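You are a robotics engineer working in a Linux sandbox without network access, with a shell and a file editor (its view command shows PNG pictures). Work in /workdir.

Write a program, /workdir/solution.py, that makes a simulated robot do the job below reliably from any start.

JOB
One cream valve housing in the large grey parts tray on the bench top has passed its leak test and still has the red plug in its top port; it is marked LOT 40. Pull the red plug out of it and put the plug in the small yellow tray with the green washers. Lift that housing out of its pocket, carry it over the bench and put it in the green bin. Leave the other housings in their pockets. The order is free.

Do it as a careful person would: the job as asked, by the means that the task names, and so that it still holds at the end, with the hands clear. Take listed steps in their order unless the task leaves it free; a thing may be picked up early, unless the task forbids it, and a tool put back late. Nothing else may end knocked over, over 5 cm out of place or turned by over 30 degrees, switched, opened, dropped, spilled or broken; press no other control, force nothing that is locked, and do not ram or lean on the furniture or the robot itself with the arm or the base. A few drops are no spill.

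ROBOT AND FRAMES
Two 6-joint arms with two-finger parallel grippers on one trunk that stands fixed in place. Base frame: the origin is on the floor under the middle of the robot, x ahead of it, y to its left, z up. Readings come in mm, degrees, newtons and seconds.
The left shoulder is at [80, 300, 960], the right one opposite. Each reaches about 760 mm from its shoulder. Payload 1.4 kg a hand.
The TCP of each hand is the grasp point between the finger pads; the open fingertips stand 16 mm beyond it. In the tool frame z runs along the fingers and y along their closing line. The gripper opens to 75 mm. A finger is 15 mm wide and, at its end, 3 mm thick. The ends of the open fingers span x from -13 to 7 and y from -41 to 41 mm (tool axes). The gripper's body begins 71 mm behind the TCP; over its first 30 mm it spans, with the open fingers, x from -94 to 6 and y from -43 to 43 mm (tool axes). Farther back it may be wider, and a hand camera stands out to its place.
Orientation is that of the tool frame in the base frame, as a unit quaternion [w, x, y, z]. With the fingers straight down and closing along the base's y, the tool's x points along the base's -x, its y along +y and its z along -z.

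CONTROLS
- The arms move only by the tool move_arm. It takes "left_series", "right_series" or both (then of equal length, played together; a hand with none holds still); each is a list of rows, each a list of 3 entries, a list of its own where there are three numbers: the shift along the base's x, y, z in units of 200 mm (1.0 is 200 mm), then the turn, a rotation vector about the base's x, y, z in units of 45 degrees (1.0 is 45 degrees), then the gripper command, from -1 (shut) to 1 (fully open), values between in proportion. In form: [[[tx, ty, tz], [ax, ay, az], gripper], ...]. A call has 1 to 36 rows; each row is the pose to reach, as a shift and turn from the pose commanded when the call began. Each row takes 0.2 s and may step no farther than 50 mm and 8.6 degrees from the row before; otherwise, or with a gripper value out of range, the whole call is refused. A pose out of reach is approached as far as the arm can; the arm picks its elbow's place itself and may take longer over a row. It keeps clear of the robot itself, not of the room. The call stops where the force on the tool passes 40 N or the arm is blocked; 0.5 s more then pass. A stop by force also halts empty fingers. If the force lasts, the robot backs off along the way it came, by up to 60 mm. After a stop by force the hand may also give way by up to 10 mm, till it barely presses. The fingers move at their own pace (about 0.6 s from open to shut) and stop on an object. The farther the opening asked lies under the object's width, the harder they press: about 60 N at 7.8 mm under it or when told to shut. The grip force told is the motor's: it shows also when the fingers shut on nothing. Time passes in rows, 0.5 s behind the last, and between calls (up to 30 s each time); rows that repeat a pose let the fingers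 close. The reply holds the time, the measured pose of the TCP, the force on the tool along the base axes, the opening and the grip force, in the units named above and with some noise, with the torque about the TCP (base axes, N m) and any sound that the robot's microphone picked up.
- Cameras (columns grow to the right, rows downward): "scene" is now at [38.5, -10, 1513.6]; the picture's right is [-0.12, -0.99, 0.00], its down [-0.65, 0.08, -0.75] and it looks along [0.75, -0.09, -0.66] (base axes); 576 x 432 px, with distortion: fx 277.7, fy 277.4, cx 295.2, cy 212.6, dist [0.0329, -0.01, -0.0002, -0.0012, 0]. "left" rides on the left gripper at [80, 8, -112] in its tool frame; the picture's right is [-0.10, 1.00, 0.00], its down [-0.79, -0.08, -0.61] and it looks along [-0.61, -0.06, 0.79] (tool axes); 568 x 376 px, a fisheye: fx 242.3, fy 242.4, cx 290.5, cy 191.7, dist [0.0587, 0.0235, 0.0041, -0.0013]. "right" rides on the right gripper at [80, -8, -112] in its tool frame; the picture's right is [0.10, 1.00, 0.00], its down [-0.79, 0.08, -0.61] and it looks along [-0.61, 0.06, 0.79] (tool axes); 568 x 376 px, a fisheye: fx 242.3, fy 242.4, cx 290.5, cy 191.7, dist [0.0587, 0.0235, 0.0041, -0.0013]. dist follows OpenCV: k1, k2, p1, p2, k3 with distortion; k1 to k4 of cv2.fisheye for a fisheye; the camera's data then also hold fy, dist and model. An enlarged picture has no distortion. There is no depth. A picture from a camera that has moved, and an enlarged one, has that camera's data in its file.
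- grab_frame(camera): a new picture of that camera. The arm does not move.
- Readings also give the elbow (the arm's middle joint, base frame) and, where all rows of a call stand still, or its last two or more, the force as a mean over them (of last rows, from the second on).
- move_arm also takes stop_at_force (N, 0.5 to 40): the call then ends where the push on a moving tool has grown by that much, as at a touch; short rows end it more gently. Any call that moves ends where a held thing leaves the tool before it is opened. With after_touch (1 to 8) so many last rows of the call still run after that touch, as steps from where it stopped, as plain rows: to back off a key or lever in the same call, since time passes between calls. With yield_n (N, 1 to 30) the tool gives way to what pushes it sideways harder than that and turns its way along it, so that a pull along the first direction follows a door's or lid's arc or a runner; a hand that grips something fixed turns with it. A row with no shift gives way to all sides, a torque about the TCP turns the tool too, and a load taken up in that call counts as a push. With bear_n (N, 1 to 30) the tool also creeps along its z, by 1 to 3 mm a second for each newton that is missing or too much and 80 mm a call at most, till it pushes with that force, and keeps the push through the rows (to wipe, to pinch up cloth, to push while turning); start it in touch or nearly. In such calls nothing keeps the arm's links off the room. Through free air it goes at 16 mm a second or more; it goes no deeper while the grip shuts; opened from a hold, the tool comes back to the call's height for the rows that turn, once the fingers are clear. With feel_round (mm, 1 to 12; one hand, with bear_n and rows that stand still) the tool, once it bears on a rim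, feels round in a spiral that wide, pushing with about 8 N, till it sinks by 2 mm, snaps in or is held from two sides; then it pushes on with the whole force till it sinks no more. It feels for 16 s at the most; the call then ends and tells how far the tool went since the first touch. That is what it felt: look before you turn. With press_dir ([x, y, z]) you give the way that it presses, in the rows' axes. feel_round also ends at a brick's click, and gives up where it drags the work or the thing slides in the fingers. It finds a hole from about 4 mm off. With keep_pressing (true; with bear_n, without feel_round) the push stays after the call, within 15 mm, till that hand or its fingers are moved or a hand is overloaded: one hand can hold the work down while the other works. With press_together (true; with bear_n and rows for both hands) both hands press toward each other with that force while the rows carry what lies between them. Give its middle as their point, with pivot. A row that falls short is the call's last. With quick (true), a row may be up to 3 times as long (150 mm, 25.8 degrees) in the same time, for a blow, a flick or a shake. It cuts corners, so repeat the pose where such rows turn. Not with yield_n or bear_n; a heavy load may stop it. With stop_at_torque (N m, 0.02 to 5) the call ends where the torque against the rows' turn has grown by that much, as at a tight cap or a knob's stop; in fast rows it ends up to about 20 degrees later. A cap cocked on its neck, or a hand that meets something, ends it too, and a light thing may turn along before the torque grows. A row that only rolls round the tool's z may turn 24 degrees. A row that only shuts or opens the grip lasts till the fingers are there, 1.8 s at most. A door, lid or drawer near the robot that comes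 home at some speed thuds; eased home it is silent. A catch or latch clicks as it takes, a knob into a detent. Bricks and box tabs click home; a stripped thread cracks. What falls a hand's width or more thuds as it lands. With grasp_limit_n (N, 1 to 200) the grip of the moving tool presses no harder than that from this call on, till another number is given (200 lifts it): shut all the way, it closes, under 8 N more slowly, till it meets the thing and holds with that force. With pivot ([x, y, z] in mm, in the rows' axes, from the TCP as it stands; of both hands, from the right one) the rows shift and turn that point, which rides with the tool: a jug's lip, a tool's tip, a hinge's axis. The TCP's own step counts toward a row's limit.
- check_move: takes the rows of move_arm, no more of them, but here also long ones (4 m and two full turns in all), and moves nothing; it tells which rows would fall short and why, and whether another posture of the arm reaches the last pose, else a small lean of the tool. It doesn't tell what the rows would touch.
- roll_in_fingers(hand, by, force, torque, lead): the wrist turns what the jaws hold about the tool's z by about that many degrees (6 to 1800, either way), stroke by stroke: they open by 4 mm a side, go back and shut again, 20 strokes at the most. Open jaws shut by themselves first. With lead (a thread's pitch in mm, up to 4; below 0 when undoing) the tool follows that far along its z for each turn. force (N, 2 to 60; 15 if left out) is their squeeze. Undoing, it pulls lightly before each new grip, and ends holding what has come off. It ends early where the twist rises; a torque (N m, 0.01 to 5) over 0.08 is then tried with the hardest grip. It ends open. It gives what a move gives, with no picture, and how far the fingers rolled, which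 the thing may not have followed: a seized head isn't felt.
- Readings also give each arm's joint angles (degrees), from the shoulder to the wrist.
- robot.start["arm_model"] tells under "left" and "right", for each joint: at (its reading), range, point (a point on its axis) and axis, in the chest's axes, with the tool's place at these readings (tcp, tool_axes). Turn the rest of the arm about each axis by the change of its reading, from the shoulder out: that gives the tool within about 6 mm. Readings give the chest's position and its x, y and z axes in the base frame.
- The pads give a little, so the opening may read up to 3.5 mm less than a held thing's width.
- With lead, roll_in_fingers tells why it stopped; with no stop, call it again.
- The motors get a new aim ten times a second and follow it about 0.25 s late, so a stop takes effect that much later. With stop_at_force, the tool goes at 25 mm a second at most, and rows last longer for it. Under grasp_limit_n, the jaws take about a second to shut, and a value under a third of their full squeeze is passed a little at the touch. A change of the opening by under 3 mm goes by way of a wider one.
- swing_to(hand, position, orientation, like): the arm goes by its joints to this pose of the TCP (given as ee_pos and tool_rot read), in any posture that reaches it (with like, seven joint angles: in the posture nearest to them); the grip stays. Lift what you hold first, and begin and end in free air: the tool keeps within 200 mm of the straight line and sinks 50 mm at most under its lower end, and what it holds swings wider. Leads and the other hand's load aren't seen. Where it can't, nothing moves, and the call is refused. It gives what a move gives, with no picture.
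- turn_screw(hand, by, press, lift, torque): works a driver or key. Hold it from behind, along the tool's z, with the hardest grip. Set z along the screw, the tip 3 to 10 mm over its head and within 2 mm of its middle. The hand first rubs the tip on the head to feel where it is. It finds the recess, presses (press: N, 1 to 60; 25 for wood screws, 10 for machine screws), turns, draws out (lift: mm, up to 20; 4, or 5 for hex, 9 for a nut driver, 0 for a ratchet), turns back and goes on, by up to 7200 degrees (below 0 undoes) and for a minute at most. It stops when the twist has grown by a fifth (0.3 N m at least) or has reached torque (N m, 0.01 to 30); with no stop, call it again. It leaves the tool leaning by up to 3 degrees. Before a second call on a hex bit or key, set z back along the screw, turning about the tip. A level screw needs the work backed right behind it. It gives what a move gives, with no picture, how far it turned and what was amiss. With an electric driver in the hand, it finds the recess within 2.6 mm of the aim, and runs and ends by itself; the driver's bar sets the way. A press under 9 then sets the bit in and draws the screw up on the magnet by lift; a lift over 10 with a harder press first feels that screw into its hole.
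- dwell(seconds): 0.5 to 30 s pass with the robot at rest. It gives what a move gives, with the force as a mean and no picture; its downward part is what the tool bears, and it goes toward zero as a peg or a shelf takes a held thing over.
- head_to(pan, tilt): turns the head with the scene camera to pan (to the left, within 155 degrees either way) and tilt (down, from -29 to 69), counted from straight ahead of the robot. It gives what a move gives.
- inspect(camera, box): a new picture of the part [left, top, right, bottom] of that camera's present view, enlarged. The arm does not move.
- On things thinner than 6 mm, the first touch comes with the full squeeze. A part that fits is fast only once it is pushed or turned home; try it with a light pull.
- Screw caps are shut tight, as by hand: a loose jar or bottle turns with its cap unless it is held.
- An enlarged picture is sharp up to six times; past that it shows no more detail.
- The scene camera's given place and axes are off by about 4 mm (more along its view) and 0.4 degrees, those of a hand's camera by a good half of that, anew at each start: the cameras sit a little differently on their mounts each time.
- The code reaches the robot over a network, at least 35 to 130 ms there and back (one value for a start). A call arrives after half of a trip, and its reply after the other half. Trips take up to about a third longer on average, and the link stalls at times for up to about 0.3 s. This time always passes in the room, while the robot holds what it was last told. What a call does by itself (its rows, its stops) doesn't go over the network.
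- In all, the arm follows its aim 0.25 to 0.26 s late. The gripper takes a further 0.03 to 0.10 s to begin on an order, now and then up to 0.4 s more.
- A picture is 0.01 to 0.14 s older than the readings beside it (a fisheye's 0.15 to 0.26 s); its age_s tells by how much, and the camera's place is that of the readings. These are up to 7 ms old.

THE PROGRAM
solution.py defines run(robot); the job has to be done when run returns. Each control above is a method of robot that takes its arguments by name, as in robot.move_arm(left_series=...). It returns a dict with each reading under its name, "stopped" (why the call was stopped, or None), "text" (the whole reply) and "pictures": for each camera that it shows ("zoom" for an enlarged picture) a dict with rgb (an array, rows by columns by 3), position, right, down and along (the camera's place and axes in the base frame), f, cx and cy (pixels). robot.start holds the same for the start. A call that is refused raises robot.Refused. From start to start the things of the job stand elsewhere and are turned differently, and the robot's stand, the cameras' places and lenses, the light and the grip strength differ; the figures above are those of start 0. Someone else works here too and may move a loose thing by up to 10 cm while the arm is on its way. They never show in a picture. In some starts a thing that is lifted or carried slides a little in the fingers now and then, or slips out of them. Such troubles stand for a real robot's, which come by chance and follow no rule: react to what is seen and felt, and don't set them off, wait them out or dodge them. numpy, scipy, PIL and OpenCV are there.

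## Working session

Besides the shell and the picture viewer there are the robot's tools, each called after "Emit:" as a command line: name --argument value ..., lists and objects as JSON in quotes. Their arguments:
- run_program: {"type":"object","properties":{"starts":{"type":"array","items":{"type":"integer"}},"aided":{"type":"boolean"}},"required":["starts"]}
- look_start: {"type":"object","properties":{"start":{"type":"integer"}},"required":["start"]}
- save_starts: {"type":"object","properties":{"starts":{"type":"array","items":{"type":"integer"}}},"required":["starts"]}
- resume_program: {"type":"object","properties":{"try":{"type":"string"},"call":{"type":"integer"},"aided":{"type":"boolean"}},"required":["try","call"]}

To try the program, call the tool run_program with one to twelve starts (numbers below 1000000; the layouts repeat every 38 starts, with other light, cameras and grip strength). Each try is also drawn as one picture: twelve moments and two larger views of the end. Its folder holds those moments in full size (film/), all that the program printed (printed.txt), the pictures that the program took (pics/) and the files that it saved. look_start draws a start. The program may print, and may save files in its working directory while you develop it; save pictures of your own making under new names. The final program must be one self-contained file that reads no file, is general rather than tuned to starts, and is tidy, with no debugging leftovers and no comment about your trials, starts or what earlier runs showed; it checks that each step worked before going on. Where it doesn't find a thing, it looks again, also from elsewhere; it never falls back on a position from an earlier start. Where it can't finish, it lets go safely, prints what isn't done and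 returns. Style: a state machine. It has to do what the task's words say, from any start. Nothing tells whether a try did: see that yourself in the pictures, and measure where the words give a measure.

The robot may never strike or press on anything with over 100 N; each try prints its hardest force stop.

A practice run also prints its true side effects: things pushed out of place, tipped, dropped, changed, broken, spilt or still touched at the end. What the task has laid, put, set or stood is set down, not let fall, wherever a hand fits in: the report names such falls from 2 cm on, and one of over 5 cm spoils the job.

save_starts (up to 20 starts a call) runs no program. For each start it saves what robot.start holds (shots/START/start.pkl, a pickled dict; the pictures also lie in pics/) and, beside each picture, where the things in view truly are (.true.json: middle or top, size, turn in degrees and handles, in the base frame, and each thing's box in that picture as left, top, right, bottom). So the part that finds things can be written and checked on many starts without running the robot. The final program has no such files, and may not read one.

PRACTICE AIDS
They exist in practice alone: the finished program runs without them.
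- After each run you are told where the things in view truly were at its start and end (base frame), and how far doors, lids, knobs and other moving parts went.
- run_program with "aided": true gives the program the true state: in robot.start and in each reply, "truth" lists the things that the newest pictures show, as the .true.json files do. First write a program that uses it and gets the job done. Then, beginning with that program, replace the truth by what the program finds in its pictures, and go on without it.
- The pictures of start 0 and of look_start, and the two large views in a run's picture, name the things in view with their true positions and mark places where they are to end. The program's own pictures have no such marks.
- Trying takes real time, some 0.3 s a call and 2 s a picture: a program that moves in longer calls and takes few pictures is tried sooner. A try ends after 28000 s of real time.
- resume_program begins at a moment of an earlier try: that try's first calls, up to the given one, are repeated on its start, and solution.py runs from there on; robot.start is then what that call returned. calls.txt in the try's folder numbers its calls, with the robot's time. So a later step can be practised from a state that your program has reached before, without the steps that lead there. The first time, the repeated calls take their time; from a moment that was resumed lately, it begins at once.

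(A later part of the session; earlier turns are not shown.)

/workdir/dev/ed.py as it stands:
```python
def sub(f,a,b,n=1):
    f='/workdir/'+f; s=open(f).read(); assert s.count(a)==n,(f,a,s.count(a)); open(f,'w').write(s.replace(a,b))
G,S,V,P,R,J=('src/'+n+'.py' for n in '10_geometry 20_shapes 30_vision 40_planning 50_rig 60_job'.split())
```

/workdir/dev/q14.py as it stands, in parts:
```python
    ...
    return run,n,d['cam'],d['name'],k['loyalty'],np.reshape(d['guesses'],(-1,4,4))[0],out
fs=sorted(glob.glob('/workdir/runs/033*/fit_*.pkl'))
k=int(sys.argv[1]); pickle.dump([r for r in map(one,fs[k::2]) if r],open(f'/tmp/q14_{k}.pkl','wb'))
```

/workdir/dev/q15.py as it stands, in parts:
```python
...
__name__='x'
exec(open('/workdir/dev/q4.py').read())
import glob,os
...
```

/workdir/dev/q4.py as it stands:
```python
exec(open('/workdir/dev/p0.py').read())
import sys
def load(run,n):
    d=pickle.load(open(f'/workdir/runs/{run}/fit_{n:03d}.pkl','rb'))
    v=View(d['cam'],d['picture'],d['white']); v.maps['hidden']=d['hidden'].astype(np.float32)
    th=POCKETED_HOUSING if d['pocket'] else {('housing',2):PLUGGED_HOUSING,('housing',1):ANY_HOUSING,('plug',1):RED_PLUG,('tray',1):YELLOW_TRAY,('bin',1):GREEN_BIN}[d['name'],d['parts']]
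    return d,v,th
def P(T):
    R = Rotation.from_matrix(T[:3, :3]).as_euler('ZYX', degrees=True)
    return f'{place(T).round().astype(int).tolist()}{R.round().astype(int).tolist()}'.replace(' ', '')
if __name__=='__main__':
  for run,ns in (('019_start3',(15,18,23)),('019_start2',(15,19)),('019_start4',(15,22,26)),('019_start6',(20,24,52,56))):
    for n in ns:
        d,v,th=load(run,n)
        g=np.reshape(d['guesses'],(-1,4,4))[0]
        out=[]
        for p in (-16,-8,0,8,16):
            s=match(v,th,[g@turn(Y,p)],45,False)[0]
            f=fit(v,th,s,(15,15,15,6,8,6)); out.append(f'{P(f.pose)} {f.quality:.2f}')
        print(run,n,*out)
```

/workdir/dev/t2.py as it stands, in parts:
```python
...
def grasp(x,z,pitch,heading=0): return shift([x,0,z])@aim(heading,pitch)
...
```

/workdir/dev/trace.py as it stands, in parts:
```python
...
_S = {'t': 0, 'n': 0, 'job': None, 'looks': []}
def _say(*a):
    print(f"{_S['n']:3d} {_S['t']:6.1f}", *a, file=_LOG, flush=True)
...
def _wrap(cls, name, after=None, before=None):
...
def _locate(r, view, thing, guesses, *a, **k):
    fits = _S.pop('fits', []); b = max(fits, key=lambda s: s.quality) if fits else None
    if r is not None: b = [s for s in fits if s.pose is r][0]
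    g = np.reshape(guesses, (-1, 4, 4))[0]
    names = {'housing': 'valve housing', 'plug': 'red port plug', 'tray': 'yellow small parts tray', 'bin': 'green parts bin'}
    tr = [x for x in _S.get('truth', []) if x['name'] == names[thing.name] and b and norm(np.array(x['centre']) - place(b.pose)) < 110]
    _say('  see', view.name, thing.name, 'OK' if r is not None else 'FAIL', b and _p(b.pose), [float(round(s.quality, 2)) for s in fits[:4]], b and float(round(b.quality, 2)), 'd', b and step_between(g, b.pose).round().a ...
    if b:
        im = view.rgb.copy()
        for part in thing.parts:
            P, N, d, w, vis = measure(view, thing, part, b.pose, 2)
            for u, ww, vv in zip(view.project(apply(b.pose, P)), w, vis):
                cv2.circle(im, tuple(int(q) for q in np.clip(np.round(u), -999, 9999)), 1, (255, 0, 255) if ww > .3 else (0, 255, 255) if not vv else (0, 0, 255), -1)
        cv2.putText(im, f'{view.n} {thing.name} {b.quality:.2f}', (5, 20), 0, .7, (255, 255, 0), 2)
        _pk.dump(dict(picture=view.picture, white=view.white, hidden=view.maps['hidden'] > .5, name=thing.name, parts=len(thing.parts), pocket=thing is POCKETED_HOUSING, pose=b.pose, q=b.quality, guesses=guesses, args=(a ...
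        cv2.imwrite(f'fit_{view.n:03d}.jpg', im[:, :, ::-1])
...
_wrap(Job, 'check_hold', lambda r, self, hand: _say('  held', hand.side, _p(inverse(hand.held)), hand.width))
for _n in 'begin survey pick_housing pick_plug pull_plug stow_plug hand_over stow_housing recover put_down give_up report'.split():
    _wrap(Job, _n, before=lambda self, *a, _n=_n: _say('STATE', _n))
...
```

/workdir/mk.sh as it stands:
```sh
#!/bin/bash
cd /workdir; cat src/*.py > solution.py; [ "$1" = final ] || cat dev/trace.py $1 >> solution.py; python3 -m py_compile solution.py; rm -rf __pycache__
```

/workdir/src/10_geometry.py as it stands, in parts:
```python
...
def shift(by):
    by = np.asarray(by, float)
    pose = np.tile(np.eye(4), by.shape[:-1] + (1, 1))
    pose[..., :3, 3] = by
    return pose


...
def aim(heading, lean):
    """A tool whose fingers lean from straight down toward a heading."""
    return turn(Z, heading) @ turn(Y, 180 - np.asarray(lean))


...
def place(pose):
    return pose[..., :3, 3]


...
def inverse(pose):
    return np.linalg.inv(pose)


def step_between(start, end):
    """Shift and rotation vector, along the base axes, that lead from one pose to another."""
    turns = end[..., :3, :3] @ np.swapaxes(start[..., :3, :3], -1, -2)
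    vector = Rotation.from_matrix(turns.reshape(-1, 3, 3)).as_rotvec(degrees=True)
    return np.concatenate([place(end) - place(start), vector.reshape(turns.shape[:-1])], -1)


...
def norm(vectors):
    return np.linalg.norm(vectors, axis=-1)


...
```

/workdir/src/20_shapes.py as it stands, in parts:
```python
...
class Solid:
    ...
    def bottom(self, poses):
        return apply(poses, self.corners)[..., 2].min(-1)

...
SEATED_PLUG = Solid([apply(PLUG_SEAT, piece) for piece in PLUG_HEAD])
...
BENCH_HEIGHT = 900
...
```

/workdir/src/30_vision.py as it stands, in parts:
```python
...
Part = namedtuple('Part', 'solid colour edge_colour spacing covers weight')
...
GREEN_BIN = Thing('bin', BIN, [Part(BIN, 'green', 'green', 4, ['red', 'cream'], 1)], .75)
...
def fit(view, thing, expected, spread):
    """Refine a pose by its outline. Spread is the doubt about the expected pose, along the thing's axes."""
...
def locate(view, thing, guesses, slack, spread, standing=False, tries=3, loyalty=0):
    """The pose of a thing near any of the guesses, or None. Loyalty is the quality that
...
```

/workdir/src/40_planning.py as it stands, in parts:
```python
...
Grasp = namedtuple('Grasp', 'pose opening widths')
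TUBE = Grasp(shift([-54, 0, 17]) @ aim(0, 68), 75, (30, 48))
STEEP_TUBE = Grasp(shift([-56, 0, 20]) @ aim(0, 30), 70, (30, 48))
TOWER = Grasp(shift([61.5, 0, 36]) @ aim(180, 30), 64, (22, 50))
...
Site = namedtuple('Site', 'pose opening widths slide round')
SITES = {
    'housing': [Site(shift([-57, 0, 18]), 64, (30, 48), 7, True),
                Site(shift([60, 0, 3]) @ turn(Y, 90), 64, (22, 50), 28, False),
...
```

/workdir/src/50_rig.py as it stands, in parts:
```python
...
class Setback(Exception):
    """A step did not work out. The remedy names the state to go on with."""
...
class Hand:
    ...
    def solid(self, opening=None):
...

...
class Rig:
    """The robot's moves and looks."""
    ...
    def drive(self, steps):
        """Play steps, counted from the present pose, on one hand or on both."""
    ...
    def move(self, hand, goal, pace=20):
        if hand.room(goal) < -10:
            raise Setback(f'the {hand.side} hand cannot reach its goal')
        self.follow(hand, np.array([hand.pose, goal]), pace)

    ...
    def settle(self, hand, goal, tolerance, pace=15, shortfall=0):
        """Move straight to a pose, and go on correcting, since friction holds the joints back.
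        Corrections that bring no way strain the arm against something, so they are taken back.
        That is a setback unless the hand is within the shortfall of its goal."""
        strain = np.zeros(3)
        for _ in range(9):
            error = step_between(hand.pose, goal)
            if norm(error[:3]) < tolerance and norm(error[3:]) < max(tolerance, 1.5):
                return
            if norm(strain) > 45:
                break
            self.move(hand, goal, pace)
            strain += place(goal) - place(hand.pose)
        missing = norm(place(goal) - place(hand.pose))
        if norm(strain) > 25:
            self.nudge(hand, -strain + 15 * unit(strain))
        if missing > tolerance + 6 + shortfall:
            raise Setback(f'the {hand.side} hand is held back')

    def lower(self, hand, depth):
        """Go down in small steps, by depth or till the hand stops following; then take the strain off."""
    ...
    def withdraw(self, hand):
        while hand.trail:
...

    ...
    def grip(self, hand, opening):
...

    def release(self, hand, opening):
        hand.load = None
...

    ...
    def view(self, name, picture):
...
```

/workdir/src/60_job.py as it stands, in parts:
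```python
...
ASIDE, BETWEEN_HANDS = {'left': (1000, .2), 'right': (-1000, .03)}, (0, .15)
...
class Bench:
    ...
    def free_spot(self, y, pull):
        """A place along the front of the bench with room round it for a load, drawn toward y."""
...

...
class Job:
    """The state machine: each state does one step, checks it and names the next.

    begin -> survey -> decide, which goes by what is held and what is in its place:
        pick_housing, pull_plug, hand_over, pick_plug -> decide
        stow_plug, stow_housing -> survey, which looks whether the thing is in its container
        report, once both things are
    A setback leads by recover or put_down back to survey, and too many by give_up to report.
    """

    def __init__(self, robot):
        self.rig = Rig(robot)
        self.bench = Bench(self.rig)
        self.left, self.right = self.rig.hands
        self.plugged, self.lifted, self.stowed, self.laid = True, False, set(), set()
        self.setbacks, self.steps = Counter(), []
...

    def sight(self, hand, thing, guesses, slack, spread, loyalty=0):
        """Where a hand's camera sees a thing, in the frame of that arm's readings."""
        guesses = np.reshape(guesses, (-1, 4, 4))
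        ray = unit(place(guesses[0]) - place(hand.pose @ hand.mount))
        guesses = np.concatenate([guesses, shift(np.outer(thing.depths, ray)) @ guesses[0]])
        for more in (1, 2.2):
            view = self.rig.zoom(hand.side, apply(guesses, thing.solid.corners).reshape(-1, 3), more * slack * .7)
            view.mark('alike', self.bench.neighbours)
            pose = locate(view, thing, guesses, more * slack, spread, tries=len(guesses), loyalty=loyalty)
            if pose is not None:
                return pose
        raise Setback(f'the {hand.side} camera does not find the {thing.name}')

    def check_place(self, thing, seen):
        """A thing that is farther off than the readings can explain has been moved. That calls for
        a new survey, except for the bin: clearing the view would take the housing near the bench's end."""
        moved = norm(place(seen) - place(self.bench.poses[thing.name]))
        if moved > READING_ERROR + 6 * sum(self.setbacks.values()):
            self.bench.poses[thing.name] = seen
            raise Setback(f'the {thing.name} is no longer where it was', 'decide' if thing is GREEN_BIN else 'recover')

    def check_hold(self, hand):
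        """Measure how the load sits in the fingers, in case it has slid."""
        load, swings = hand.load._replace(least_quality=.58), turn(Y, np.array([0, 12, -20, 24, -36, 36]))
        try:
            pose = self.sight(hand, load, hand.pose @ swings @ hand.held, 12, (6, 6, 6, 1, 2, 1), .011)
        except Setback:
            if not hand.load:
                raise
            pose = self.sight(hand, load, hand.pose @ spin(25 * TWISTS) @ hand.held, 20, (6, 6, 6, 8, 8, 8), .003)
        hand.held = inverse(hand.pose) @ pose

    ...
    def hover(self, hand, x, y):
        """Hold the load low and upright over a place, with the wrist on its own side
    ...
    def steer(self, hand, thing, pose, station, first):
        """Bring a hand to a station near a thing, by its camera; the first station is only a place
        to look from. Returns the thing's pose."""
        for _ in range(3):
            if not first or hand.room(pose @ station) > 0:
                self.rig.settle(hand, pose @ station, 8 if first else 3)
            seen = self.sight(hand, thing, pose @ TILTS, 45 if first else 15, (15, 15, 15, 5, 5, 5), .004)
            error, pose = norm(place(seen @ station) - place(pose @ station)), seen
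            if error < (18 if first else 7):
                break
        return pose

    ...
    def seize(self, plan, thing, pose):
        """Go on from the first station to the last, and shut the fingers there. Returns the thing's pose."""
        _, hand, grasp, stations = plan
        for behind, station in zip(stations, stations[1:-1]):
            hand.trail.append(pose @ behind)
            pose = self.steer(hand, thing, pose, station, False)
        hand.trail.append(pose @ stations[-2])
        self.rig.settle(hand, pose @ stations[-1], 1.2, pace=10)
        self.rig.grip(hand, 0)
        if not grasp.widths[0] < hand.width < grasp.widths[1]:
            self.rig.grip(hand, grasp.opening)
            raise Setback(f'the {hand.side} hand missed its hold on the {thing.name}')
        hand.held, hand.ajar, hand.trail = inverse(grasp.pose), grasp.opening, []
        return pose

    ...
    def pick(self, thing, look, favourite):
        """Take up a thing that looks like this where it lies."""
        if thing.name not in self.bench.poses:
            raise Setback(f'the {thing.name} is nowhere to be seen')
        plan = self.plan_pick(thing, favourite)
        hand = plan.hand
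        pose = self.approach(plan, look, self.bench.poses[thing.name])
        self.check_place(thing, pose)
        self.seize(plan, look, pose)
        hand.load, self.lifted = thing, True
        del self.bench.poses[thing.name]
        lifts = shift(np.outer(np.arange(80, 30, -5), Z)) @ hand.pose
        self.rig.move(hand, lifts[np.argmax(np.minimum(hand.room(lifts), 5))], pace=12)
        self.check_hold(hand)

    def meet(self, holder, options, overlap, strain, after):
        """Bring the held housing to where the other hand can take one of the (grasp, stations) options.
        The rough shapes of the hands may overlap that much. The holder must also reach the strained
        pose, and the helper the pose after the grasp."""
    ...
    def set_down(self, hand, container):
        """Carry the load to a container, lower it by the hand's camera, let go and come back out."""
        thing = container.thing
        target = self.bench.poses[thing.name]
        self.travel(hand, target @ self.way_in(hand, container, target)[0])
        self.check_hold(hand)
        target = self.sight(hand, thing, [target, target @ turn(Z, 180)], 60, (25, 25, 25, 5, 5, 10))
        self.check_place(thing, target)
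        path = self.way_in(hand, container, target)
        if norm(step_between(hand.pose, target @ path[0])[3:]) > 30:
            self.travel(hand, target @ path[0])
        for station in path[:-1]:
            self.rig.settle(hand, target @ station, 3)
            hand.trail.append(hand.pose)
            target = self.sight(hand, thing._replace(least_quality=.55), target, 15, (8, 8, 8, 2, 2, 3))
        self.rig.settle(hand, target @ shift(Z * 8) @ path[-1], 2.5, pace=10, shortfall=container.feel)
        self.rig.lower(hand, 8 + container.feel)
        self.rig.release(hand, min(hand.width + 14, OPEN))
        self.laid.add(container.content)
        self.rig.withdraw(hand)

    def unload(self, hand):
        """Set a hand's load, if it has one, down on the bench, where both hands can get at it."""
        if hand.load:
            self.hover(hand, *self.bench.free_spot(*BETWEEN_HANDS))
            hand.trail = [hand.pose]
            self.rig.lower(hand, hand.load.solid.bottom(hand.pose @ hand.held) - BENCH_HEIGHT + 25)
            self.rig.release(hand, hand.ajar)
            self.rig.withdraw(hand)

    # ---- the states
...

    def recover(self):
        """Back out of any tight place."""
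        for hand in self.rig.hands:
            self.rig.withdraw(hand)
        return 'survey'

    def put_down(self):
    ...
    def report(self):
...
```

```bash
cd /workdir && cat > dev/q16.py <<'E'
__name__='x'
exec(open('/workdir/dev/q4.py').read())
import glob
cv2.setNumThreads(1)
for f in sorted(glob.glob('/workdir/runs/033*/fit_*.pkl')):
    run,n=f.split('/')[-2],int(f[-7:-4]); d=pickle.load(open(f,'rb')); a,k=d['args']
    if k.get('loyalty')!=.011 or d['q']<.58: continue
    _,v,th=load(run,n); G=np.reshape(d['guesses'],(-1,4,4))
    r=[locate(v,th,G,*a,**{**k,'loyalty':l}) for l in (.011,.006,.004)]
    if any(x is None for x in r): continue
    e=[step_between(np.eye(4),inverse(G[0])@x).round().astype(int).tolist() for x in r]
    if max(norm(np.subtract(x,e[0])) for x in e)>4: print(run[-4:],n,d['cam'],d['name'],*e,[round(float(fit(v,th,x,a[1]).quality),2) for x in r])
E
export OMP_NUM_THREADS=1 OPENBLAS_NUM_THREADS=1; time python3 dev/q16.py
```

```text
1038 31 left housing [4, 2, -9, -1, 0, 0] [0, 3, -25, -1, 16, 1] [0, 3, -25, -1, 16, 1] [0.68, 0.9, 0.9]
1040 131 right housing [0, 1, 1, -1, 0, 0] [0, 1, 1, -1, 0, 0] [3, 0, 5, -1, 4, 1] [0.73, 0.73, 0.83]
1041 69 right plug [-2, 7, -4, -11, -1, 0] [-2, 7, -4, -11, -1, 0] [-1, 2, -3, -12, -1, 0] [0.95, 0.95, 0.95]
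1042 28 left housing [2, 0, -18, -1, -1, 0] [-3, -1, -40, 0, 21, 0] [-3, -1, -40, 0, 21, 0] [0.66, 0.77, 0.77]
1047 62 right plug [1, -9, 1, 0, -1, 0] [1, 2, 0, -11, 0, 0] [1, 2, 0, -11, 0, 0] [0.92, 0.97, 0.97]
1047 132 right housing [0, 0, -3, 0, 0, 0] [4, 2, -5, 0, -10, -1] [4, 2, -5, 0, -10, -1] [0.79, 0.91, 0.91]
1049 84 right plug [0, 4, -1, 0, 0, 0] [0, 2, -2, -12, 0, 0] [0, 2, -2, -12, 0, 0] [0.77, 0.99, 0.99]
real	1m34.082s
user	1m33.690s
sys	0m0.244s
```

```bash
cd /workdir && python3 - <<'E'
exec(open('/workdir/dev/ed.py').read())
sub(J,"def sight(self, hand, thing, guesses, slack, spread, loyalty=0):","def sight(self, hand, thing, guesses, slack, spread, loyalty=.005):")
sub(J,"12, (6, 6, 6, 1, 2, 1), .011)","12, (6, 6, 6, 1, 2, 1))")
sub(J,"20, (6, 6, 6, 8, 8, 8), .003)","20, (6, 6, 6, 8, 8, 8))")
sub(J,"(15, 15, 15, 5, 5, 5), .004)","(15, 15, 15, 5, 5, 5))")
sub(J,"60, (25, 25, 25, 5, 5, 10))","60, (25, 25, 25, 5, 5, 10), loyalty=0)")
# retry without a survey
sub(R,"raise Setback(f'the {hand.side} hand cannot reach its goal')","raise Setback(f'the {hand.side} hand cannot reach its goal', 'back_out')")
sub(R,"raise Setback(f'the {hand.side} hand is held back')","raise Setback(f'the {hand.side} hand is held back', 'back_out')")
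sub(J,"raise Setback(f'the {hand.side} hand missed its hold on the {thing.name}')","raise Setback(f'the {hand.side} hand missed its hold on the {thing.name}', 'back_out')")
sub(J,"""            raise Setback(f'the {thing.name} is no longer where it was', 'decide' if thing is GREEN_BIN else 'recover')""",
"""            remedy = 'back_out' if thing is GREEN_BIN else 'recover'
            raise Setback(f'the {thing.name} is no longer where it was', remedy)""")
sub(J,'''    def recover(self):
        """Back out of any tight place."""
        for hand in self.rig.hands:
            self.rig.withdraw(hand)
        return 'survey'
''','''    def back_out(self):
        """Back out of any tight place, to try again."""
        for hand in self.rig.hands:
            self.rig.withdraw(hand)
        return 'decide'

    def recover(self):
        """Back out, to look anew where things are."""
        self.back_out()
        return 'survey'
''')
sub(J,"    A setback leads by recover or put_down back to survey, and too many by give_up to report.",
"    A setback leads by back_out to decide, or by recover or put_down to survey; too many lead by give_up to report.")
# a hold that has slid at the lift
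sub(J,'''        self.seize(plan, look, pose)
        hand.load, self.lifted = thing, True''','''        pose = self.seize(plan, look, pose)
        hand.load, self.lifted = thing, True''')
sub(J,'''pace=12)
        self.check_hold(hand)
''','''pace=12)
        if hand.width < plan.grasp.widths[0]:
            self.lay_down(hand, pose @ plan.stations[0])
            raise Setback(f'the {thing.name} slid to the fingertips and was put back')
        self.check_hold(hand)
''')
sub(J,'''    def unload(self, hand):
        """Set a hand's load, if it has one, down on the bench, where both hands can get at it."""
        if hand.load:
            self.hover(hand, *self.bench.free_spot(*BETWEEN_HANDS))
            hand.trail = [hand.pose]
            self.rig.lower(hand, hand.load.solid.bottom(hand.pose @ hand.held) - BENCH_HEIGHT + 25)
            self.rig.release(hand, hand.ajar)
            self.rig.withdraw(hand)
''','''    def lay_down(self, hand, way_out):
        """Lower the load till it stands, let go and leave for the pose way_out."""
        hand.trail = [way_out]
        self.rig.lower(hand, hand.load.solid.bottom(hand.pose @ hand.held) - BENCH_HEIGHT + 25)
        self.rig.release(hand, hand.ajar)
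        self.rig.withdraw(hand)

    def unload(self, hand):
        """Set a hand's load, if it has one, down on the bench, where both hands can get at it."""
        if hand.load:
            self.hover(hand, *self.bench.free_spot(*BETWEEN_HANDS))
            self.lay_down(hand, hand.pose)
''')
sub(P,"aim(0, 68), 75, (30, 48))","aim(0, 68), 75, (32, 48))")
sub(P,"aim(0, 30), 70, (30, 48))","aim(0, 30), 70, (32, 48))")
sub(P,"Site(shift([-57, 0, 18]), 64, (30, 48), 7, True)","Site(shift([-57, 0, 18]), 64, (32, 48), 7, True)")
sub('dev/trace.py',"stow_housing recover","stow_housing back_out recover")
sub('dev/trace.py',"hidden=view.maps['hidden'] > .5,","hidden=view.maps['hidden'] > .5, alike=view.maps['alike'] > .5,")
E
grep -h "grip left 0\|grip right 0" runs/0[23]*/trace.txt | awk '{print $4, int($6)}' | sort | uniq -c | sort -k2,2 -k3,3n | tr '\n' ';'; ./mk.sh; awk 'length>120' src/*.py
```

```text
      5 left 19;      2 left 20;      1 left 26;      1 left 27;      1 left 34;      7 left 35;      1 left 36;     90 left 37;      5 left 38;      2 right 0;      1 right 1;     44 right 2;     38 right 3;      3 right 13;     20 right 26;      6 right 27;      2 right 30;     40 right 31;      1 right 32;      1 right 33;      2 right 34;      7 right 35;      2 right 48;    body, plug = Part(solid, 'cream', 'cream', 2, ['red', 'glare'], 1), Part(SEATED_PLUG, 'red', 'red', .7, ['glare'], 3)
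```

Emit:
run_program --starts '[1042,1044,1049,1037]'

```text
start 1042: the program ran to its end; ended at 155 s after 157 calls; force stops 0; side effects: none; picture: runs/034_start1042/film.png
truly, at the start (base frame, mm): valve housing middle [526.0, 213.0, 960.0], turned 0.0 degrees; red port plug middle [521.0, 213.0, 993.0], turned 0.0 degrees; yellow small parts tray middle [490.0, 65.0, 912.0], turned -3.0 degrees; green parts bin middle [518.0, -211.0, 962.0], turned 10.0 degrees; valve housing middle [526.0, 423.0, 960.0], turned 0.0 degrees; fibre sealing washer middle [461.0, 87.0, 905.0], turned -3.0 degrees; parts tray middle [575.0, 370.0, 911.0], turned 90.0 degrees; top spares drawer middle [567.0, -313.0, 762.0], slid to 0.0 (shut 0.0, open 400.0); fibre sealing washer middle [455.0, 47.0, 905.0], turned -3.0 degrees; fibre sealing washer middle [458.0, 49.0, 908.0], turned -3.0 degrees; fibre sealing washer middle [486.0, 57.0, 905.0], turned -3.0 degrees; fibre sealing washer middle [521.0, 80.0, 908.0], turned -3.0 degrees; valve housing middle [526.0, 528.0, 960.0], turned 0.0 degrees; top tool drawer middle [567.0, 132.0, 762.0], slid to 0.0 (shut 0.0, open 400.0); fibre sealing washer middle [518.0, 41.0, 905.0], turned -3.0 degrees; second spares drawer middle [561.0, -313.0, 589.0], slid to 0.0 (shut 0.0, open 400.0)
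truly, at the end (base frame, mm): valve housing middle [555.0, -196.0, 955.0], turned -82.0 degrees; red port plug middle [487.0, 68.0, 920.0], turned -55.0 degrees; yellow small parts tray middle [490.0, 65.0, 912.0], turned -3.0 degrees; green parts bin middle [518.0, -211.0, 962.0], turned 10.0 degrees; valve housing middle [526.0, 528.0, 960.0], turned 0.0 degrees; valve housing middle [525.0, 423.0, 960.0], turned 0.0 degrees; parts tray middle [574.0, 370.0, 911.0], turned 90.0 degrees
truly, parts that move: top spares drawer slides from 0 (shut) to 400 (open) mm: 0 at the start, 0 to 0 on the way, 0 at the end; top tool drawer slides from 0 (shut) to 400 (open) mm: 0 at the start, 0 to 0 on the way, 0 at the end; second spares drawer slides from 0 (shut) to 400 (open) mm: 0 at the start, 0 to 0 on the way, 0 at the end; second tool drawer slides from 0 (shut) to 400 (open) mm: 0 at the start, 0 to 0 on the way, 0 at the end; parts scale tare button slides from 0 (shut) to 2 (open) mm: -0 at the start, -0 to -0 on the way, -0 at the end
Done: plug in the tray, housing in the bin

start 1044: the program ran to its end; ended at 156 s after 154 calls; force stops 0; side effects: none; picture: runs/034_start1044/film.png
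truly, at the start (base frame, mm): valve housing middle [526.0, 163.0, 960.0], turned 0.0 degrees; red port plug middle [521.0, 163.0, 993.0], turned 0.0 degrees; yellow small parts tray middle [579.0, -4.0, 912.0], turned 142.0 degrees; green parts bin middle [533.0, -230.0, 962.0], turned -100.0 degrees; valve housing middle [526.0, 373.0, 960.0], turned 0.0 degrees; parts tray middle [575.0, 320.0, 911.0], turned 90.0 degrees; valve housing middle [526.0, 478.0, 960.0], turned 0.0 degrees; top spares drawer middle [567.0, -363.0, 762.0], slid to 0.0 (shut 0.0, open 400.0); fibre sealing washer middle [545.0, 1.0, 908.0], turned 142.0 degrees; fibre sealing washer middle [590.0, -39.0, 905.0], turned 142.0 degrees; top tool drawer middle [567.0, 82.0, 762.0], slid to 0.0 (shut 0.0, open 400.0); fibre sealing washer middle [587.0, 0.0, 905.0], turned 142.0 degrees; fibre sealing washer middle [570.0, 32.0, 905.0], turned 142.0 degrees; fibre sealing washer middle [615.0, -9.0, 908.0], turned 142.0 degrees; second spares drawer middle [561.0, -363.0, 589.0], slid to 0.0 (shut 0.0, open 400.0); rubber stamp middle [700.0, -385.0, 939.0], turned -90.0 degrees
truly, at the end (base frame, mm): valve housing middle [548.0, -226.0, 955.0], turned 171.0 degrees; red port plug middle [570.0, 3.0, 919.0], turned -75.0 degrees; yellow small parts tray middle [579.0, -4.0, 912.0], turned 142.0 degrees; green parts bin middle [533.0, -230.0, 962.0], turned -100.0 degrees; valve housing middle [526.0, 478.0, 960.0], turned 0.0 degrees; valve housing middle [525.0, 373.0, 960.0], turned 0.0 degrees; parts tray middle [574.0, 320.0, 911.0], turned 90.0 degrees
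truly, parts that move: top spares drawer slides from 0 (shut) to 400 (open) mm: 0 at the start, 0 to 0 on the way, 0 at the end; top tool drawer slides from 0 (shut) to 400 (open) mm: 0 at the start, 0 to 0 on the way, 0 at the end; second spares drawer slides from 0 (shut) to 400 (open) mm: 0 at the start, 0 to 0 on the way, 0 at the end; parts scale tare button slides from 0 (shut) to 2 (open) mm: -0 at the start, -0 to -0 on the way, -0 at the end; second tool drawer slides from 0 (shut) to 400 (open) mm: 0 at the start, 0 to 0 on the way, 0 at the end
Done: plug in the tray, housing in the bin

start 1049: the program ran to its end; ended at 176 s after 173 calls; force stops 0; side effects: none; picture: runs/034_start1049/film.png
truly, at the start (base frame, mm): valve housing middle [576.0, 163.0, 960.0], turned 0.0 degrees; red port plug middle [571.0, 163.0, 993.0], turned 0.0 degrees; yellow small parts tray middle [607.0, -89.0, 912.0], turned -123.0 degrees; green parts bin middle [580.0, -312.0, 962.0], turned 5.0 degrees; valve housing middle [576.0, 373.0, 960.0], turned 0.0 degrees; parts tray middle [625.0, 320.0, 911.0], turned 90.0 degrees; valve housing middle [576.0, 478.0, 960.0], turned 0.0 degrees; top tool drawer middle [617.0, 82.0, 762.0], slid to 0.0 (shut 0.0, open 400.0); fibre sealing washer middle [572.0, -101.0, 905.0], turned -123.0 degrees; top spares drawer middle [617.0, -363.0, 762.0], slid to 0.0 (shut 0.0, open 400.0); fibre sealing washer middle [605.0, -123.0, 908.0], turned -123.0 degrees; fibre sealing washer middle [602.0, -81.0, 905.0], turned -123.0 degrees; fibre sealing washer middle [609.0, -53.0, 908.0], turned -123.0 degrees; fibre sealing washer middle [641.0, -75.0, 905.0], turned -123.0 degrees; second tool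 drawer middle [611.0, 82.0, 589.0], slid to 0.0 (shut 0.0, open 400.0); second spares drawer middle [611.0, -363.0, 589.0], slid to 0.0 (shut 0.0, open 400.0)
truly, at the end (base frame, mm): valve housing middle [585.0, -334.0, 956.0], turned -87.0 degrees; red port plug middle [602.0, -100.0, 919.0], turned -73.0 degrees; yellow small parts tray middle [607.0, -89.0, 912.0], turned -123.0 degrees; green parts bin middle [580.0, -312.0, 962.0], turned 5.0 degrees; valve housing middle [576.0, 477.0, 960.0], turned 0.0 degrees; valve housing middle [576.0, 373.0, 960.0], turned 0.0 degrees; parts tray middle [625.0, 320.0, 911.0], turned 90.0 degrees
truly, parts that move: top tool drawer slides from 0 (shut) to 400 (open) mm: 0 at the start, 0 to 0 on the way, 0 at the end; top spares drawer slides from 0 (shut) to 400 (open) mm: 0 at the start, 0 to 0 on the way, 0 at the end; second tool drawer slides from 0 (shut) to 400 (open) mm: 0 at the start, 0 to 0 on the way, 0 at the end; second spares drawer slides from 0 (shut) to 400 (open) mm: 0 at the start, 0 to 0 on the way, 0 at the end; parts scale tare button slides from 0 (shut) to 2 (open) mm: -0 at the start, -0 to -0 on the way, -0 at the end
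Done: plug in the tray, housing in the bin

start 1037: the program ran to its end; ended at 166 s after 160 calls; force stops 0; side effects: none; picture: runs/034_start1037/film.png
truly, at the start (base frame, mm): valve housing middle [526.0, 163.0, 960.0], turned 0.0 degrees; red port plug middle [521.0, 163.0, 993.0], turned 0.0 degrees; yellow small parts tray middle [508.0, -21.0, 912.0], turned -40.0 degrees; green parts bin middle [536.0, -230.0, 962.0], turned 177.0 degrees; valve housing middle [526.0, 373.0, 960.0], turned 0.0 degrees; parts tray middle [575.0, 320.0, 911.0], turned 90.0 degrees; valve housing middle [526.0, 478.0, 960.0], turned 0.0 degrees; top spares drawer middle [567.0, -363.0, 762.0], slid to 0.0 (shut 0.0, open 400.0); fibre sealing washer middle [515.0, -57.0, 905.0], turned -40.0 degrees; fibre sealing washer middle [469.0, -14.0, 905.0], turned -40.0 degrees; fibre sealing washer middle [473.0, -15.0, 908.0], turned -40.0 degrees; fibre sealing washer middle [500.0, -25.0, 905.0], turned -40.0 degrees; fibre sealing washer middle [499.0, 14.0, 905.0], turned -40.0 degrees; fibre sealing washer middle [542.0, -27.0, 908.0], turned -40.0 degrees; top tool drawer middle [567.0, 82.0, 762.0], slid to 0.0 (shut 0.0, open 400.0); second spares drawer middle [561.0, -363.0, 589.0], slid to 0.0 (shut 0.0, open 400.0)
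truly, at the end (base frame, mm): valve housing middle [556.0, -231.0, 955.0], turned -116.0 degrees; red port plug middle [504.0, -20.0, 920.0], turned -81.0 degrees; yellow small parts tray middle [508.0, -21.0, 912.0], turned -40.0 degrees; green parts bin middle [536.0, -230.0, 962.0], turned 177.0 degrees; valve housing middle [526.0, 478.0, 960.0], turned 0.0 degrees; valve housing middle [526.0, 373.0, 960.0], turned 0.0 degrees; parts tray middle [575.0, 320.0, 911.0], turned 90.0 degrees
truly, parts that move: top spares drawer slides from 0 (shut) to 400 (open) mm: 0 at the start, 0 to 0 on the way, 0 at the end; top tool drawer slides from 0 (shut) to 400 (open) mm: 0 at the start, 0 to 0 on the way, 0 at the end; second spares drawer slides from 0 (shut) to 400 (open) mm: 0 at the start, 0 to 0 on the way, 0 at the end; second tool drawer slides from 0 (shut) to 400 (open) mm: 0 at the start, 0 to 0 on the way, 0 at the end; parts scale tare button slides from 0 (shut) to 2 (open) mm: -0 at the start, -0 to -0 on the way, -0 at the end
Done: plug in the tray, housing in the bin
```

```bash
cd /workdir && python3 - <<'E'
exec(open('/workdir/dev/ed.py').read())
sub(V,"""    body, plug = Part(solid, 'cream', 'cream', 2, ['red', 'glare'], 1), Part(SEATED_PLUG, 'red', 'red', .7, ['glare'], 3)
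""","""    body = Part(solid, 'cream', 'cream', 2, ['red', 'glare'], 1)
    plug = Part(SEATED_PLUG, 'red', 'red', .7, ['glare'], 3)
""")
E
cat > dev/slid.py <<'E'


# ---- DEV: a hold at the fingertips, to practise the put-back
_move = Rig.move
def _move2(self, hand, goal, pace=20):
    if pace == 12 and not _S.get('slid'):
        _S['slid'] = True
        up = 15 + (int(place(goal)[0]) % 3)
        hand.opening = 50; self.drive({hand: np.zeros((2, 6))})
        self.settle(hand, shift(Z * up) @ hand.pose, 1.2, pace=10)
        self.grip(hand, 0); _say('   SLID', up, hand.width)
    _move(self, hand, goal, pace)
Rig.move = _move2
E
./mk.sh dev/slid.py
```

```text
(no output)
```

Emit:
run_program --starts '[16,20,12]' --aided true

```text
start 16: the program ran to its end; ended at 224 s after 220 calls; force stops 0; side effects: none; picture: runs/035_start16/film.png
truly, at the start (base frame, mm): valve housing middle [526.0, 213.0, 960.0], turned 0.0 degrees; red port plug middle [521.0, 213.0, 993.0], turned 0.0 degrees; yellow small parts tray middle [490.0, 65.0, 912.0], turned -3.0 degrees; green parts bin middle [518.0, -211.0, 962.0], turned 10.0 degrees; valve housing middle [526.0, 423.0, 960.0], turned 0.0 degrees; fibre sealing washer middle [461.0, 87.0, 905.0], turned -3.0 degrees; parts tray middle [575.0, 370.0, 911.0], turned 90.0 degrees; top spares drawer middle [567.0, -313.0, 762.0], slid to 0.0 (shut 0.0, open 400.0); fibre sealing washer middle [455.0, 47.0, 905.0], turned -3.0 degrees; fibre sealing washer middle [458.0, 49.0, 908.0], turned -3.0 degrees; fibre sealing washer middle [486.0, 57.0, 905.0], turned -3.0 degrees; fibre sealing washer middle [521.0, 80.0, 908.0], turned -3.0 degrees; valve housing middle [526.0, 528.0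, 960.0], turned 0.0 degrees; fibre sealing washer middle [518.0, 41.0, 905.0], turned -3.0 degrees; top tool drawer middle [567.0, 132.0, 762.0], slid to 0.0 (shut 0.0, open 400.0); second spares drawer middle [561.0, -313.0, 589.0], slid to 0.0 (shut 0.0, open 400.0)
truly, at the end (base frame, mm): valve housing middle [529.0, -210.0, 955.0], turned -97.0 degrees; red port plug middle [486.0, 59.0, 920.0], turned -66.0 degrees; yellow small parts tray middle [490.0, 65.0, 912.0], turned -3.0 degrees; green parts bin middle [518.0, -211.0, 962.0], turned 11.0 degrees; valve housing middle [526.0, 528.0, 960.0], turned 0.0 degrees; valve housing middle [525.0, 423.0, 960.0], turned 0.0 degrees; parts tray middle [574.0, 370.0, 911.0], turned 90.0 degrees
truly, parts that move: top spares drawer slides from 0 (shut) to 400 (open) mm: 0 at the start, 0 to 0 on the way, 0 at the end; top tool drawer slides from 0 (shut) to 400 (open) mm: 0 at the start, 0 to 0 on the way, 0 at the end; second spares drawer slides from 0 (shut) to 400 (open) mm: 0 at the start, 0 to 0 on the way, 0 at the end; second tool drawer slides from 0 (shut) to 400 (open) mm: 0 at the start, 0 to 0 on the way, 0 at the end; parts scale tare button slides from 0 (shut) to 2 (open) mm: -0 at the start, -0 to -0 on the way, -0 at the end
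pick_housing: the housing slipped out of the left hand
pick_housing: the housing slipped out of the left hand
Done: plug in the tray, housing in the bin

start 20: the program ran to its end; ended at 173 s after 174 calls; force stops 0; side effects: none; picture: runs/035_start20/film.png
truly, at the start (base frame, mm): valve housing middle [576.0, 163.0, 960.0], turned 0.0 degrees; red port plug middle [571.0, 163.0, 993.0], turned 0.0 degrees; yellow small parts tray middle [522.0, -31.0, 912.0], turned -54.0 degrees; green parts bin middle [575.0, -323.0, 962.0], turned -122.0 degrees; valve housing middle [576.0, 373.0, 960.0], turned 0.0 degrees; parts tray middle [625.0, 320.0, 911.0], turned 90.0 degrees; valve housing middle [576.0, 478.0, 960.0], turned 0.0 degrees; fibre sealing washer middle [520.0, -68.0, 905.0], turned -54.0 degrees; fibre sealing washer middle [486.0, -15.0, 905.0], turned -54.0 degrees; fibre sealing washer middle [489.0, -16.0, 908.0], turned -54.0 degrees; fibre sealing washer middle [513.0, -32.0, 905.0], turned -54.0 degrees; fibre sealing washer middle [522.0, 6.0, 905.0], turned -54.0 degrees; fibre sealing washer middle [553.0, -45.0, 908.0], turned -54.0 degrees; fibre sealing washer middle [557.0, -47.0, 905.0], turned -54.0 degrees; top tool drawer middle [617.0, 82.0, 762.0], slid to 0.0 (shut 0.0, open 400.0); top spares drawer middle [617.0, -363.0, 762.0], slid to 0.0 (shut 0.0, open 400.0)
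truly, at the end (base frame, mm): valve housing middle [579.0, -322.0, 956.0], turned 148.0 degrees; red port plug middle [515.0, -21.0, 920.0], turned -99.0 degrees; yellow small parts tray middle [522.0, -31.0, 912.0], turned -54.0 degrees; green parts bin middle [575.0, -323.0, 962.0], turned -122.0 degrees; valve housing middle [576.0, 478.0, 960.0], turned 0.0 degrees; valve housing middle [576.0, 373.0, 960.0], turned 0.0 degrees; parts tray middle [625.0, 320.0, 911.0], turned 90.0 degrees
truly, parts that move: top tool drawer slides from 0 (shut) to 400 (open) mm: 0 at the start, 0 to 0 on the way, 0 at the end; top spares drawer slides from 0 (shut) to 400 (open) mm: 0 at the start, 0 to 0 on the way, 0 at the end; second spares drawer slides from 0 (shut) to 400 (open) mm: 0 at the start, 0 to 0 on the way, 0 at the end; second tool drawer slides from 0 (shut) to 400 (open) mm: 0 at the start, 0 to 0 on the way, 0 at the end; parts scale tare button slides from 0 (shut) to 2 (open) mm: -0 at the start, -0 to -0 on the way, -0 at the end
pick_housing: the housing slipped out of the left hand
Done: plug in the tray, housing in the bin

start 12: the program ran to its end; ended at 191 s after 191 calls; force stops 0; side effects: none; picture: runs/035_start12/film.png
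truly, at the start (base frame, mm): valve housing middle [476.0, 113.0, 960.0], turned 0.0 degrees; red port plug middle [471.0, 113.0, 993.0], turned 0.0 degrees; yellow small parts tray middle [572.0, -85.0, 912.0], turned 72.0 degrees; green parts bin middle [485.0, -327.0, 962.0], turned -155.0 degrees; valve housing middle [476.0, 323.0, 960.0], turned 0.0 degrees; valve housing middle [476.0, 428.0, 960.0], turned 0.0 degrees; parts tray middle [525.0, 270.0, 911.0], turned 90.0 degrees; top spares drawer middle [517.0, -413.0, 762.0], slid to 0.0 (shut 0.0, open 400.0); rubber stamp middle [650.0, -435.0, 939.0], turned -90.0 degrees; top tool drawer middle [517.0, 32.0, 762.0], slid to 0.0 (shut 0.0, open 400.0)
truly, at the end (base frame, mm): valve housing middle [490.0, -339.0, 955.0], turned 113.0 degrees; red port plug middle [577.0, -84.0, 920.0], turned -94.0 degrees; yellow small parts tray middle [572.0, -85.0, 912.0], turned 72.0 degrees; green parts bin middle [485.0, -327.0, 962.0], turned -155.0 degrees; valve housing middle [476.0, 428.0, 960.0], turned 0.0 degrees; valve housing middle [476.0, 323.0, 960.0], turned 0.0 degrees; parts tray middle [525.0, 270.0, 911.0], turned 90.0 degrees; top spares drawer middle [517.0, -413.0, 762.0], slid to 0.0 (shut 0.0, open 400.0)
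truly, parts that move: top spares drawer slides from 0 (shut) to 400 (open) mm: 0 at the start, 0 to 0 on the way, 0 at the end; top tool drawer slides from 0 (shut) to 400 (open) mm: 0 at the start, 0 to 0 on the way, 0 at the end; second tool drawer slides from 0 (shut) to 400 (open) mm: 0 at the start, 0 to 0 on the way, 0 at the end; parts scale tare button slides from 0 (shut) to 2 (open) mm: -0 at the start, -0 to -0 on the way, -0 at the end
pick_housing: the housing slipped out of the left hand
Done: plug in the tray, housing in the bin
```

```bash
cd /workdir && for s in 16 20 12; do echo == $s; sed -n '/STATE pick_housing/,/STATE pull_plug/p' runs/035_start$s/trace.txt | grep -E "STATE|SLID|SETB|grip|lowered|loose|held|pick|TEXT" | head -24 | cut -c1-140; done
```

```text
== 16
 11    8.5 STATE pick_housing
 11    8.5   pick left 9.0 [-54,0,17][180,68,180] 75
 25   24.1   grip left 0 37.5 [473,216,960][177,64,175]
 29   28.1   grip left 0 26.4 [476,216,988][178,66,176]
 29   28.1    SLID 17 26.4
 30   28.1 SETBACK in call the housing slipped out of the left hand
 30   28.1 STATE recover
 30   28.1 STATE back_out
 31   31.3 STATE survey
 39   33.5   loose? housing [523,213,974][1,0,0]
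 39   33.5 STATE pick_housing
 39   33.5   pick left 9.0 [-54,0,17][180,68,180] 75
 53   49.5   grip left 0 37.5 [479,213,960][173,63,175]
 54   49.5 SETBACK in call the housing slipped out of the left hand
 54   49.5 STATE recover
 54   49.5 STATE back_out
 55   53.3 STATE survey
 63   55.4   loose? housing [517,212,974][0,0,0]
 63   55.4 STATE pick_housing
 63   55.4   pick left 8.4 [-57,0,18][-180,66,-180] 64
 83   81.1   grip left 0 37.5 [468,214,960][179,60,177]
 86   84.1   held left [-62,0,14][-180,67,180] 37.5
 86   84.1 STATE pull_plug
== 20
 11    9.0 STATE pick_housing
 11    9.0   pick left 9.0 [-54,0,17][180,68,180] 75
 23   22.3   grip left 0 37.6 [520,162,986][177,66,179]
 27   25.1 SETBACK in call the housing slipped out of the left hand
 27   25.1 STATE recover
 27   25.1 STATE back_out
 28   27.8 STATE survey
 36   30.3   loose? housing [567,155,974][-2,0,0]
 36   30.3 STATE pick_housing
 36   30.3   pick left 9.0 [-54,0,17][180,68,180] 75
 47   44.3   grip left 0 37.4 [528,160,985][174,66,178]
 50   47.3   held left [-54,-1,18][180,68,179] 37.4
 50   47.3 STATE pull_plug
== 12
 11    7.3 STATE pick_housing
 11    7.3   pick left 9.0 [-54,0,17][180,68,180] 75
 25   23.0   grip left 0 37.9 [419,116,970][-179,65,178]
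 32   28.2 SETBACK in call the housing slipped out of the left hand
 32   28.2 STATE recover
 32   28.2 STATE back_out
 33   30.8 STATE survey
 41   33.7   loose? housing [463,106,976][2,3,0]
 41   33.7 STATE pick_housing
 41   33.7   pick left 9.0 [-54,0,17][180,68,180] 75
 62   56.1   grip left 0 37.6 [423,113,973][-180,65,177]
 65   59.1   held left [-58,-1,17][177,68,177] 37.6
 65   59.1 STATE pull_plug
```

```bash
cd /workdir && cat > dev/slid.py <<'E'


# ---- DEV: a hold at the fingertips, to practise the put-back
TUBE = TUBE._replace(widths=[32, 48])
_move = Rig.move
def _move2(self, hand, goal, pace=20):
    if pace == 12 and not _S.get('slid'):
        _S['slid'] = True
        up = {4: 12, 5: 10}[int(place(goal)[0]) // 100]
        hand.opening = 50; self.drive({hand: np.zeros((2, 6))})
        self.settle(hand, shift(Z * up) @ hand.pose, 1.2, pace=10)
        self.grip(hand, 0); _say('   SLID', up, hand.width); TUBE.widths[0] = 45
    _move(self, hand, goal, pace)
Rig.move = _move2
_wrap(Job, 'back_out', before=lambda *a: TUBE.widths.__setitem__(0, 32))
E
./mk.sh dev/slid.py
```

```text
(no output)
```

Emit:
run_program --starts '[16,20]' --aided true

```text
start 16: the program ran to its end; ended at 209 s after 212 calls; force stops 0; side effects: none; picture: runs/036_start16/film.png
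truly, at the start (base frame, mm): valve housing middle [526.0, 213.0, 960.0], turned 0.0 degrees; red port plug middle [521.0, 213.0, 993.0], turned 0.0 degrees; yellow small parts tray middle [490.0, 65.0, 912.0], turned -3.0 degrees; green parts bin middle [518.0, -211.0, 962.0], turned 10.0 degrees; valve housing middle [526.0, 423.0, 960.0], turned 0.0 degrees; fibre sealing washer middle [461.0, 87.0, 905.0], turned -3.0 degrees; parts tray middle [575.0, 370.0, 911.0], turned 90.0 degrees; top spares drawer middle [567.0, -313.0, 762.0], slid to 0.0 (shut 0.0, open 400.0); fibre sealing washer middle [455.0, 47.0, 905.0], turned -3.0 degrees; fibre sealing washer middle [458.0, 49.0, 908.0], turned -3.0 degrees; fibre sealing washer middle [486.0, 57.0, 905.0], turned -3.0 degrees; fibre sealing washer middle [521.0, 80.0, 908.0], turned -3.0 degrees; valve housing middle [526.0, 528.0, 960.0], turned 0.0 degrees; fibre sealing washer middle [518.0, 41.0, 905.0], turned -3.0 degrees; top tool drawer middle [567.0, 132.0, 762.0], slid to 0.0 (shut 0.0, open 400.0); second spares drawer middle [561.0, -313.0, 589.0], slid to 0.0 (shut 0.0, open 400.0)
truly, at the end (base frame, mm): valve housing middle [538.0, -222.0, 956.0], turned -87.0 degrees; red port plug middle [477.0, 69.0, 920.0], turned -48.0 degrees; yellow small parts tray middle [490.0, 65.0, 912.0], turned -3.0 degrees; green parts bin middle [518.0, -211.0, 962.0], turned 10.0 degrees; valve housing middle [526.0, 528.0, 960.0], turned 0.0 degrees; valve housing middle [526.0, 423.0, 960.0], turned 0.0 degrees; parts tray middle [575.0, 370.0, 911.0], turned 90.0 degrees
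truly, parts that move: top spares drawer slides from 0 (shut) to 400 (open) mm: 0 at the start, 0 to 0 on the way, 0 at the end; top tool drawer slides from 0 (shut) to 400 (open) mm: 0 at the start, 0 to 0 on the way, 0 at the end; second spares drawer slides from 0 (shut) to 400 (open) mm: 0 at the start, 0 to 0 on the way, 0 at the end; second tool drawer slides from 0 (shut) to 400 (open) mm: 0 at the start, 0 to 0 on the way, 0 at the end; parts scale tare button slides from 0 (shut) to 2 (open) mm: -0 at the start, -0 to -0 on the way, -0 at the end
pick_housing: the housing slid to the fingertips and was put back
Done: plug in the tray, housing in the bin

start 20: the program ran to its end; ended at 192 s after 195 calls; force stops 0; side effects: none; picture: runs/036_start20/film.png
truly, at the start (base frame, mm): valve housing middle [576.0, 163.0, 960.0], turned 0.0 degrees; red port plug middle [571.0, 163.0, 993.0], turned 0.0 degrees; yellow small parts tray middle [522.0, -31.0, 912.0], turned -54.0 degrees; green parts bin middle [575.0, -323.0, 962.0], turned -122.0 degrees; valve housing middle [576.0, 373.0, 960.0], turned 0.0 degrees; parts tray middle [625.0, 320.0, 911.0], turned 90.0 degrees; valve housing middle [576.0, 478.0, 960.0], turned 0.0 degrees; fibre sealing washer middle [520.0, -68.0, 905.0], turned -54.0 degrees; fibre sealing washer middle [486.0, -15.0, 905.0], turned -54.0 degrees; fibre sealing washer middle [489.0, -16.0, 908.0], turned -54.0 degrees; fibre sealing washer middle [513.0, -32.0, 905.0], turned -54.0 degrees; fibre sealing washer middle [522.0, 6.0, 905.0], turned -54.0 degrees; fibre sealing washer middle [553.0, -45.0, 908.0], turned -54.0 degrees; fibre sealing washer middle [557.0, -47.0, 905.0],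 turned -54.0 degrees; top tool drawer middle [617.0, 82.0, 762.0], slid to 0.0 (shut 0.0, open 400.0); top spares drawer middle [617.0, -363.0, 762.0], slid to 0.0 (shut 0.0, open 400.0)
truly, at the end (base frame, mm): valve housing middle [588.0, -324.0, 955.0], turned 148.0 degrees; red port plug middle [521.0, -28.0, 920.0], turned -82.0 degrees; yellow small parts tray middle [522.0, -31.0, 912.0], turned -54.0 degrees; green parts bin middle [575.0, -323.0, 962.0], turned -122.0 degrees; valve housing middle [576.0, 478.0, 960.0], turned 0.0 degrees; valve housing middle [575.0, 373.0, 960.0], turned 0.0 degrees; parts tray middle [625.0, 320.0, 911.0], turned 90.0 degrees
truly, parts that move: top tool drawer slides from 0 (shut) to 400 (open) mm: 0 at the start, 0 to 0 on the way, 0 at the end; top spares drawer slides from 0 (shut) to 400 (open) mm: 0 at the start, 0 to 0 on the way, 0 at the end; second spares drawer slides from 0 (shut) to 400 (open) mm: 0 at the start, 0 to 0 on the way, 0 at the end; second tool drawer slides from 0 (shut) to 400 (open) mm: 0 at the start, 0 to 0 on the way, 0 at the end; parts scale tare button slides from 0 (shut) to 2 (open) mm: -0 at the start, -0 to -0 on the way, -0 at the end
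pick_housing: the housing slid to the fingertips and was put back
Done: plug in the tray, housing in the bin
```

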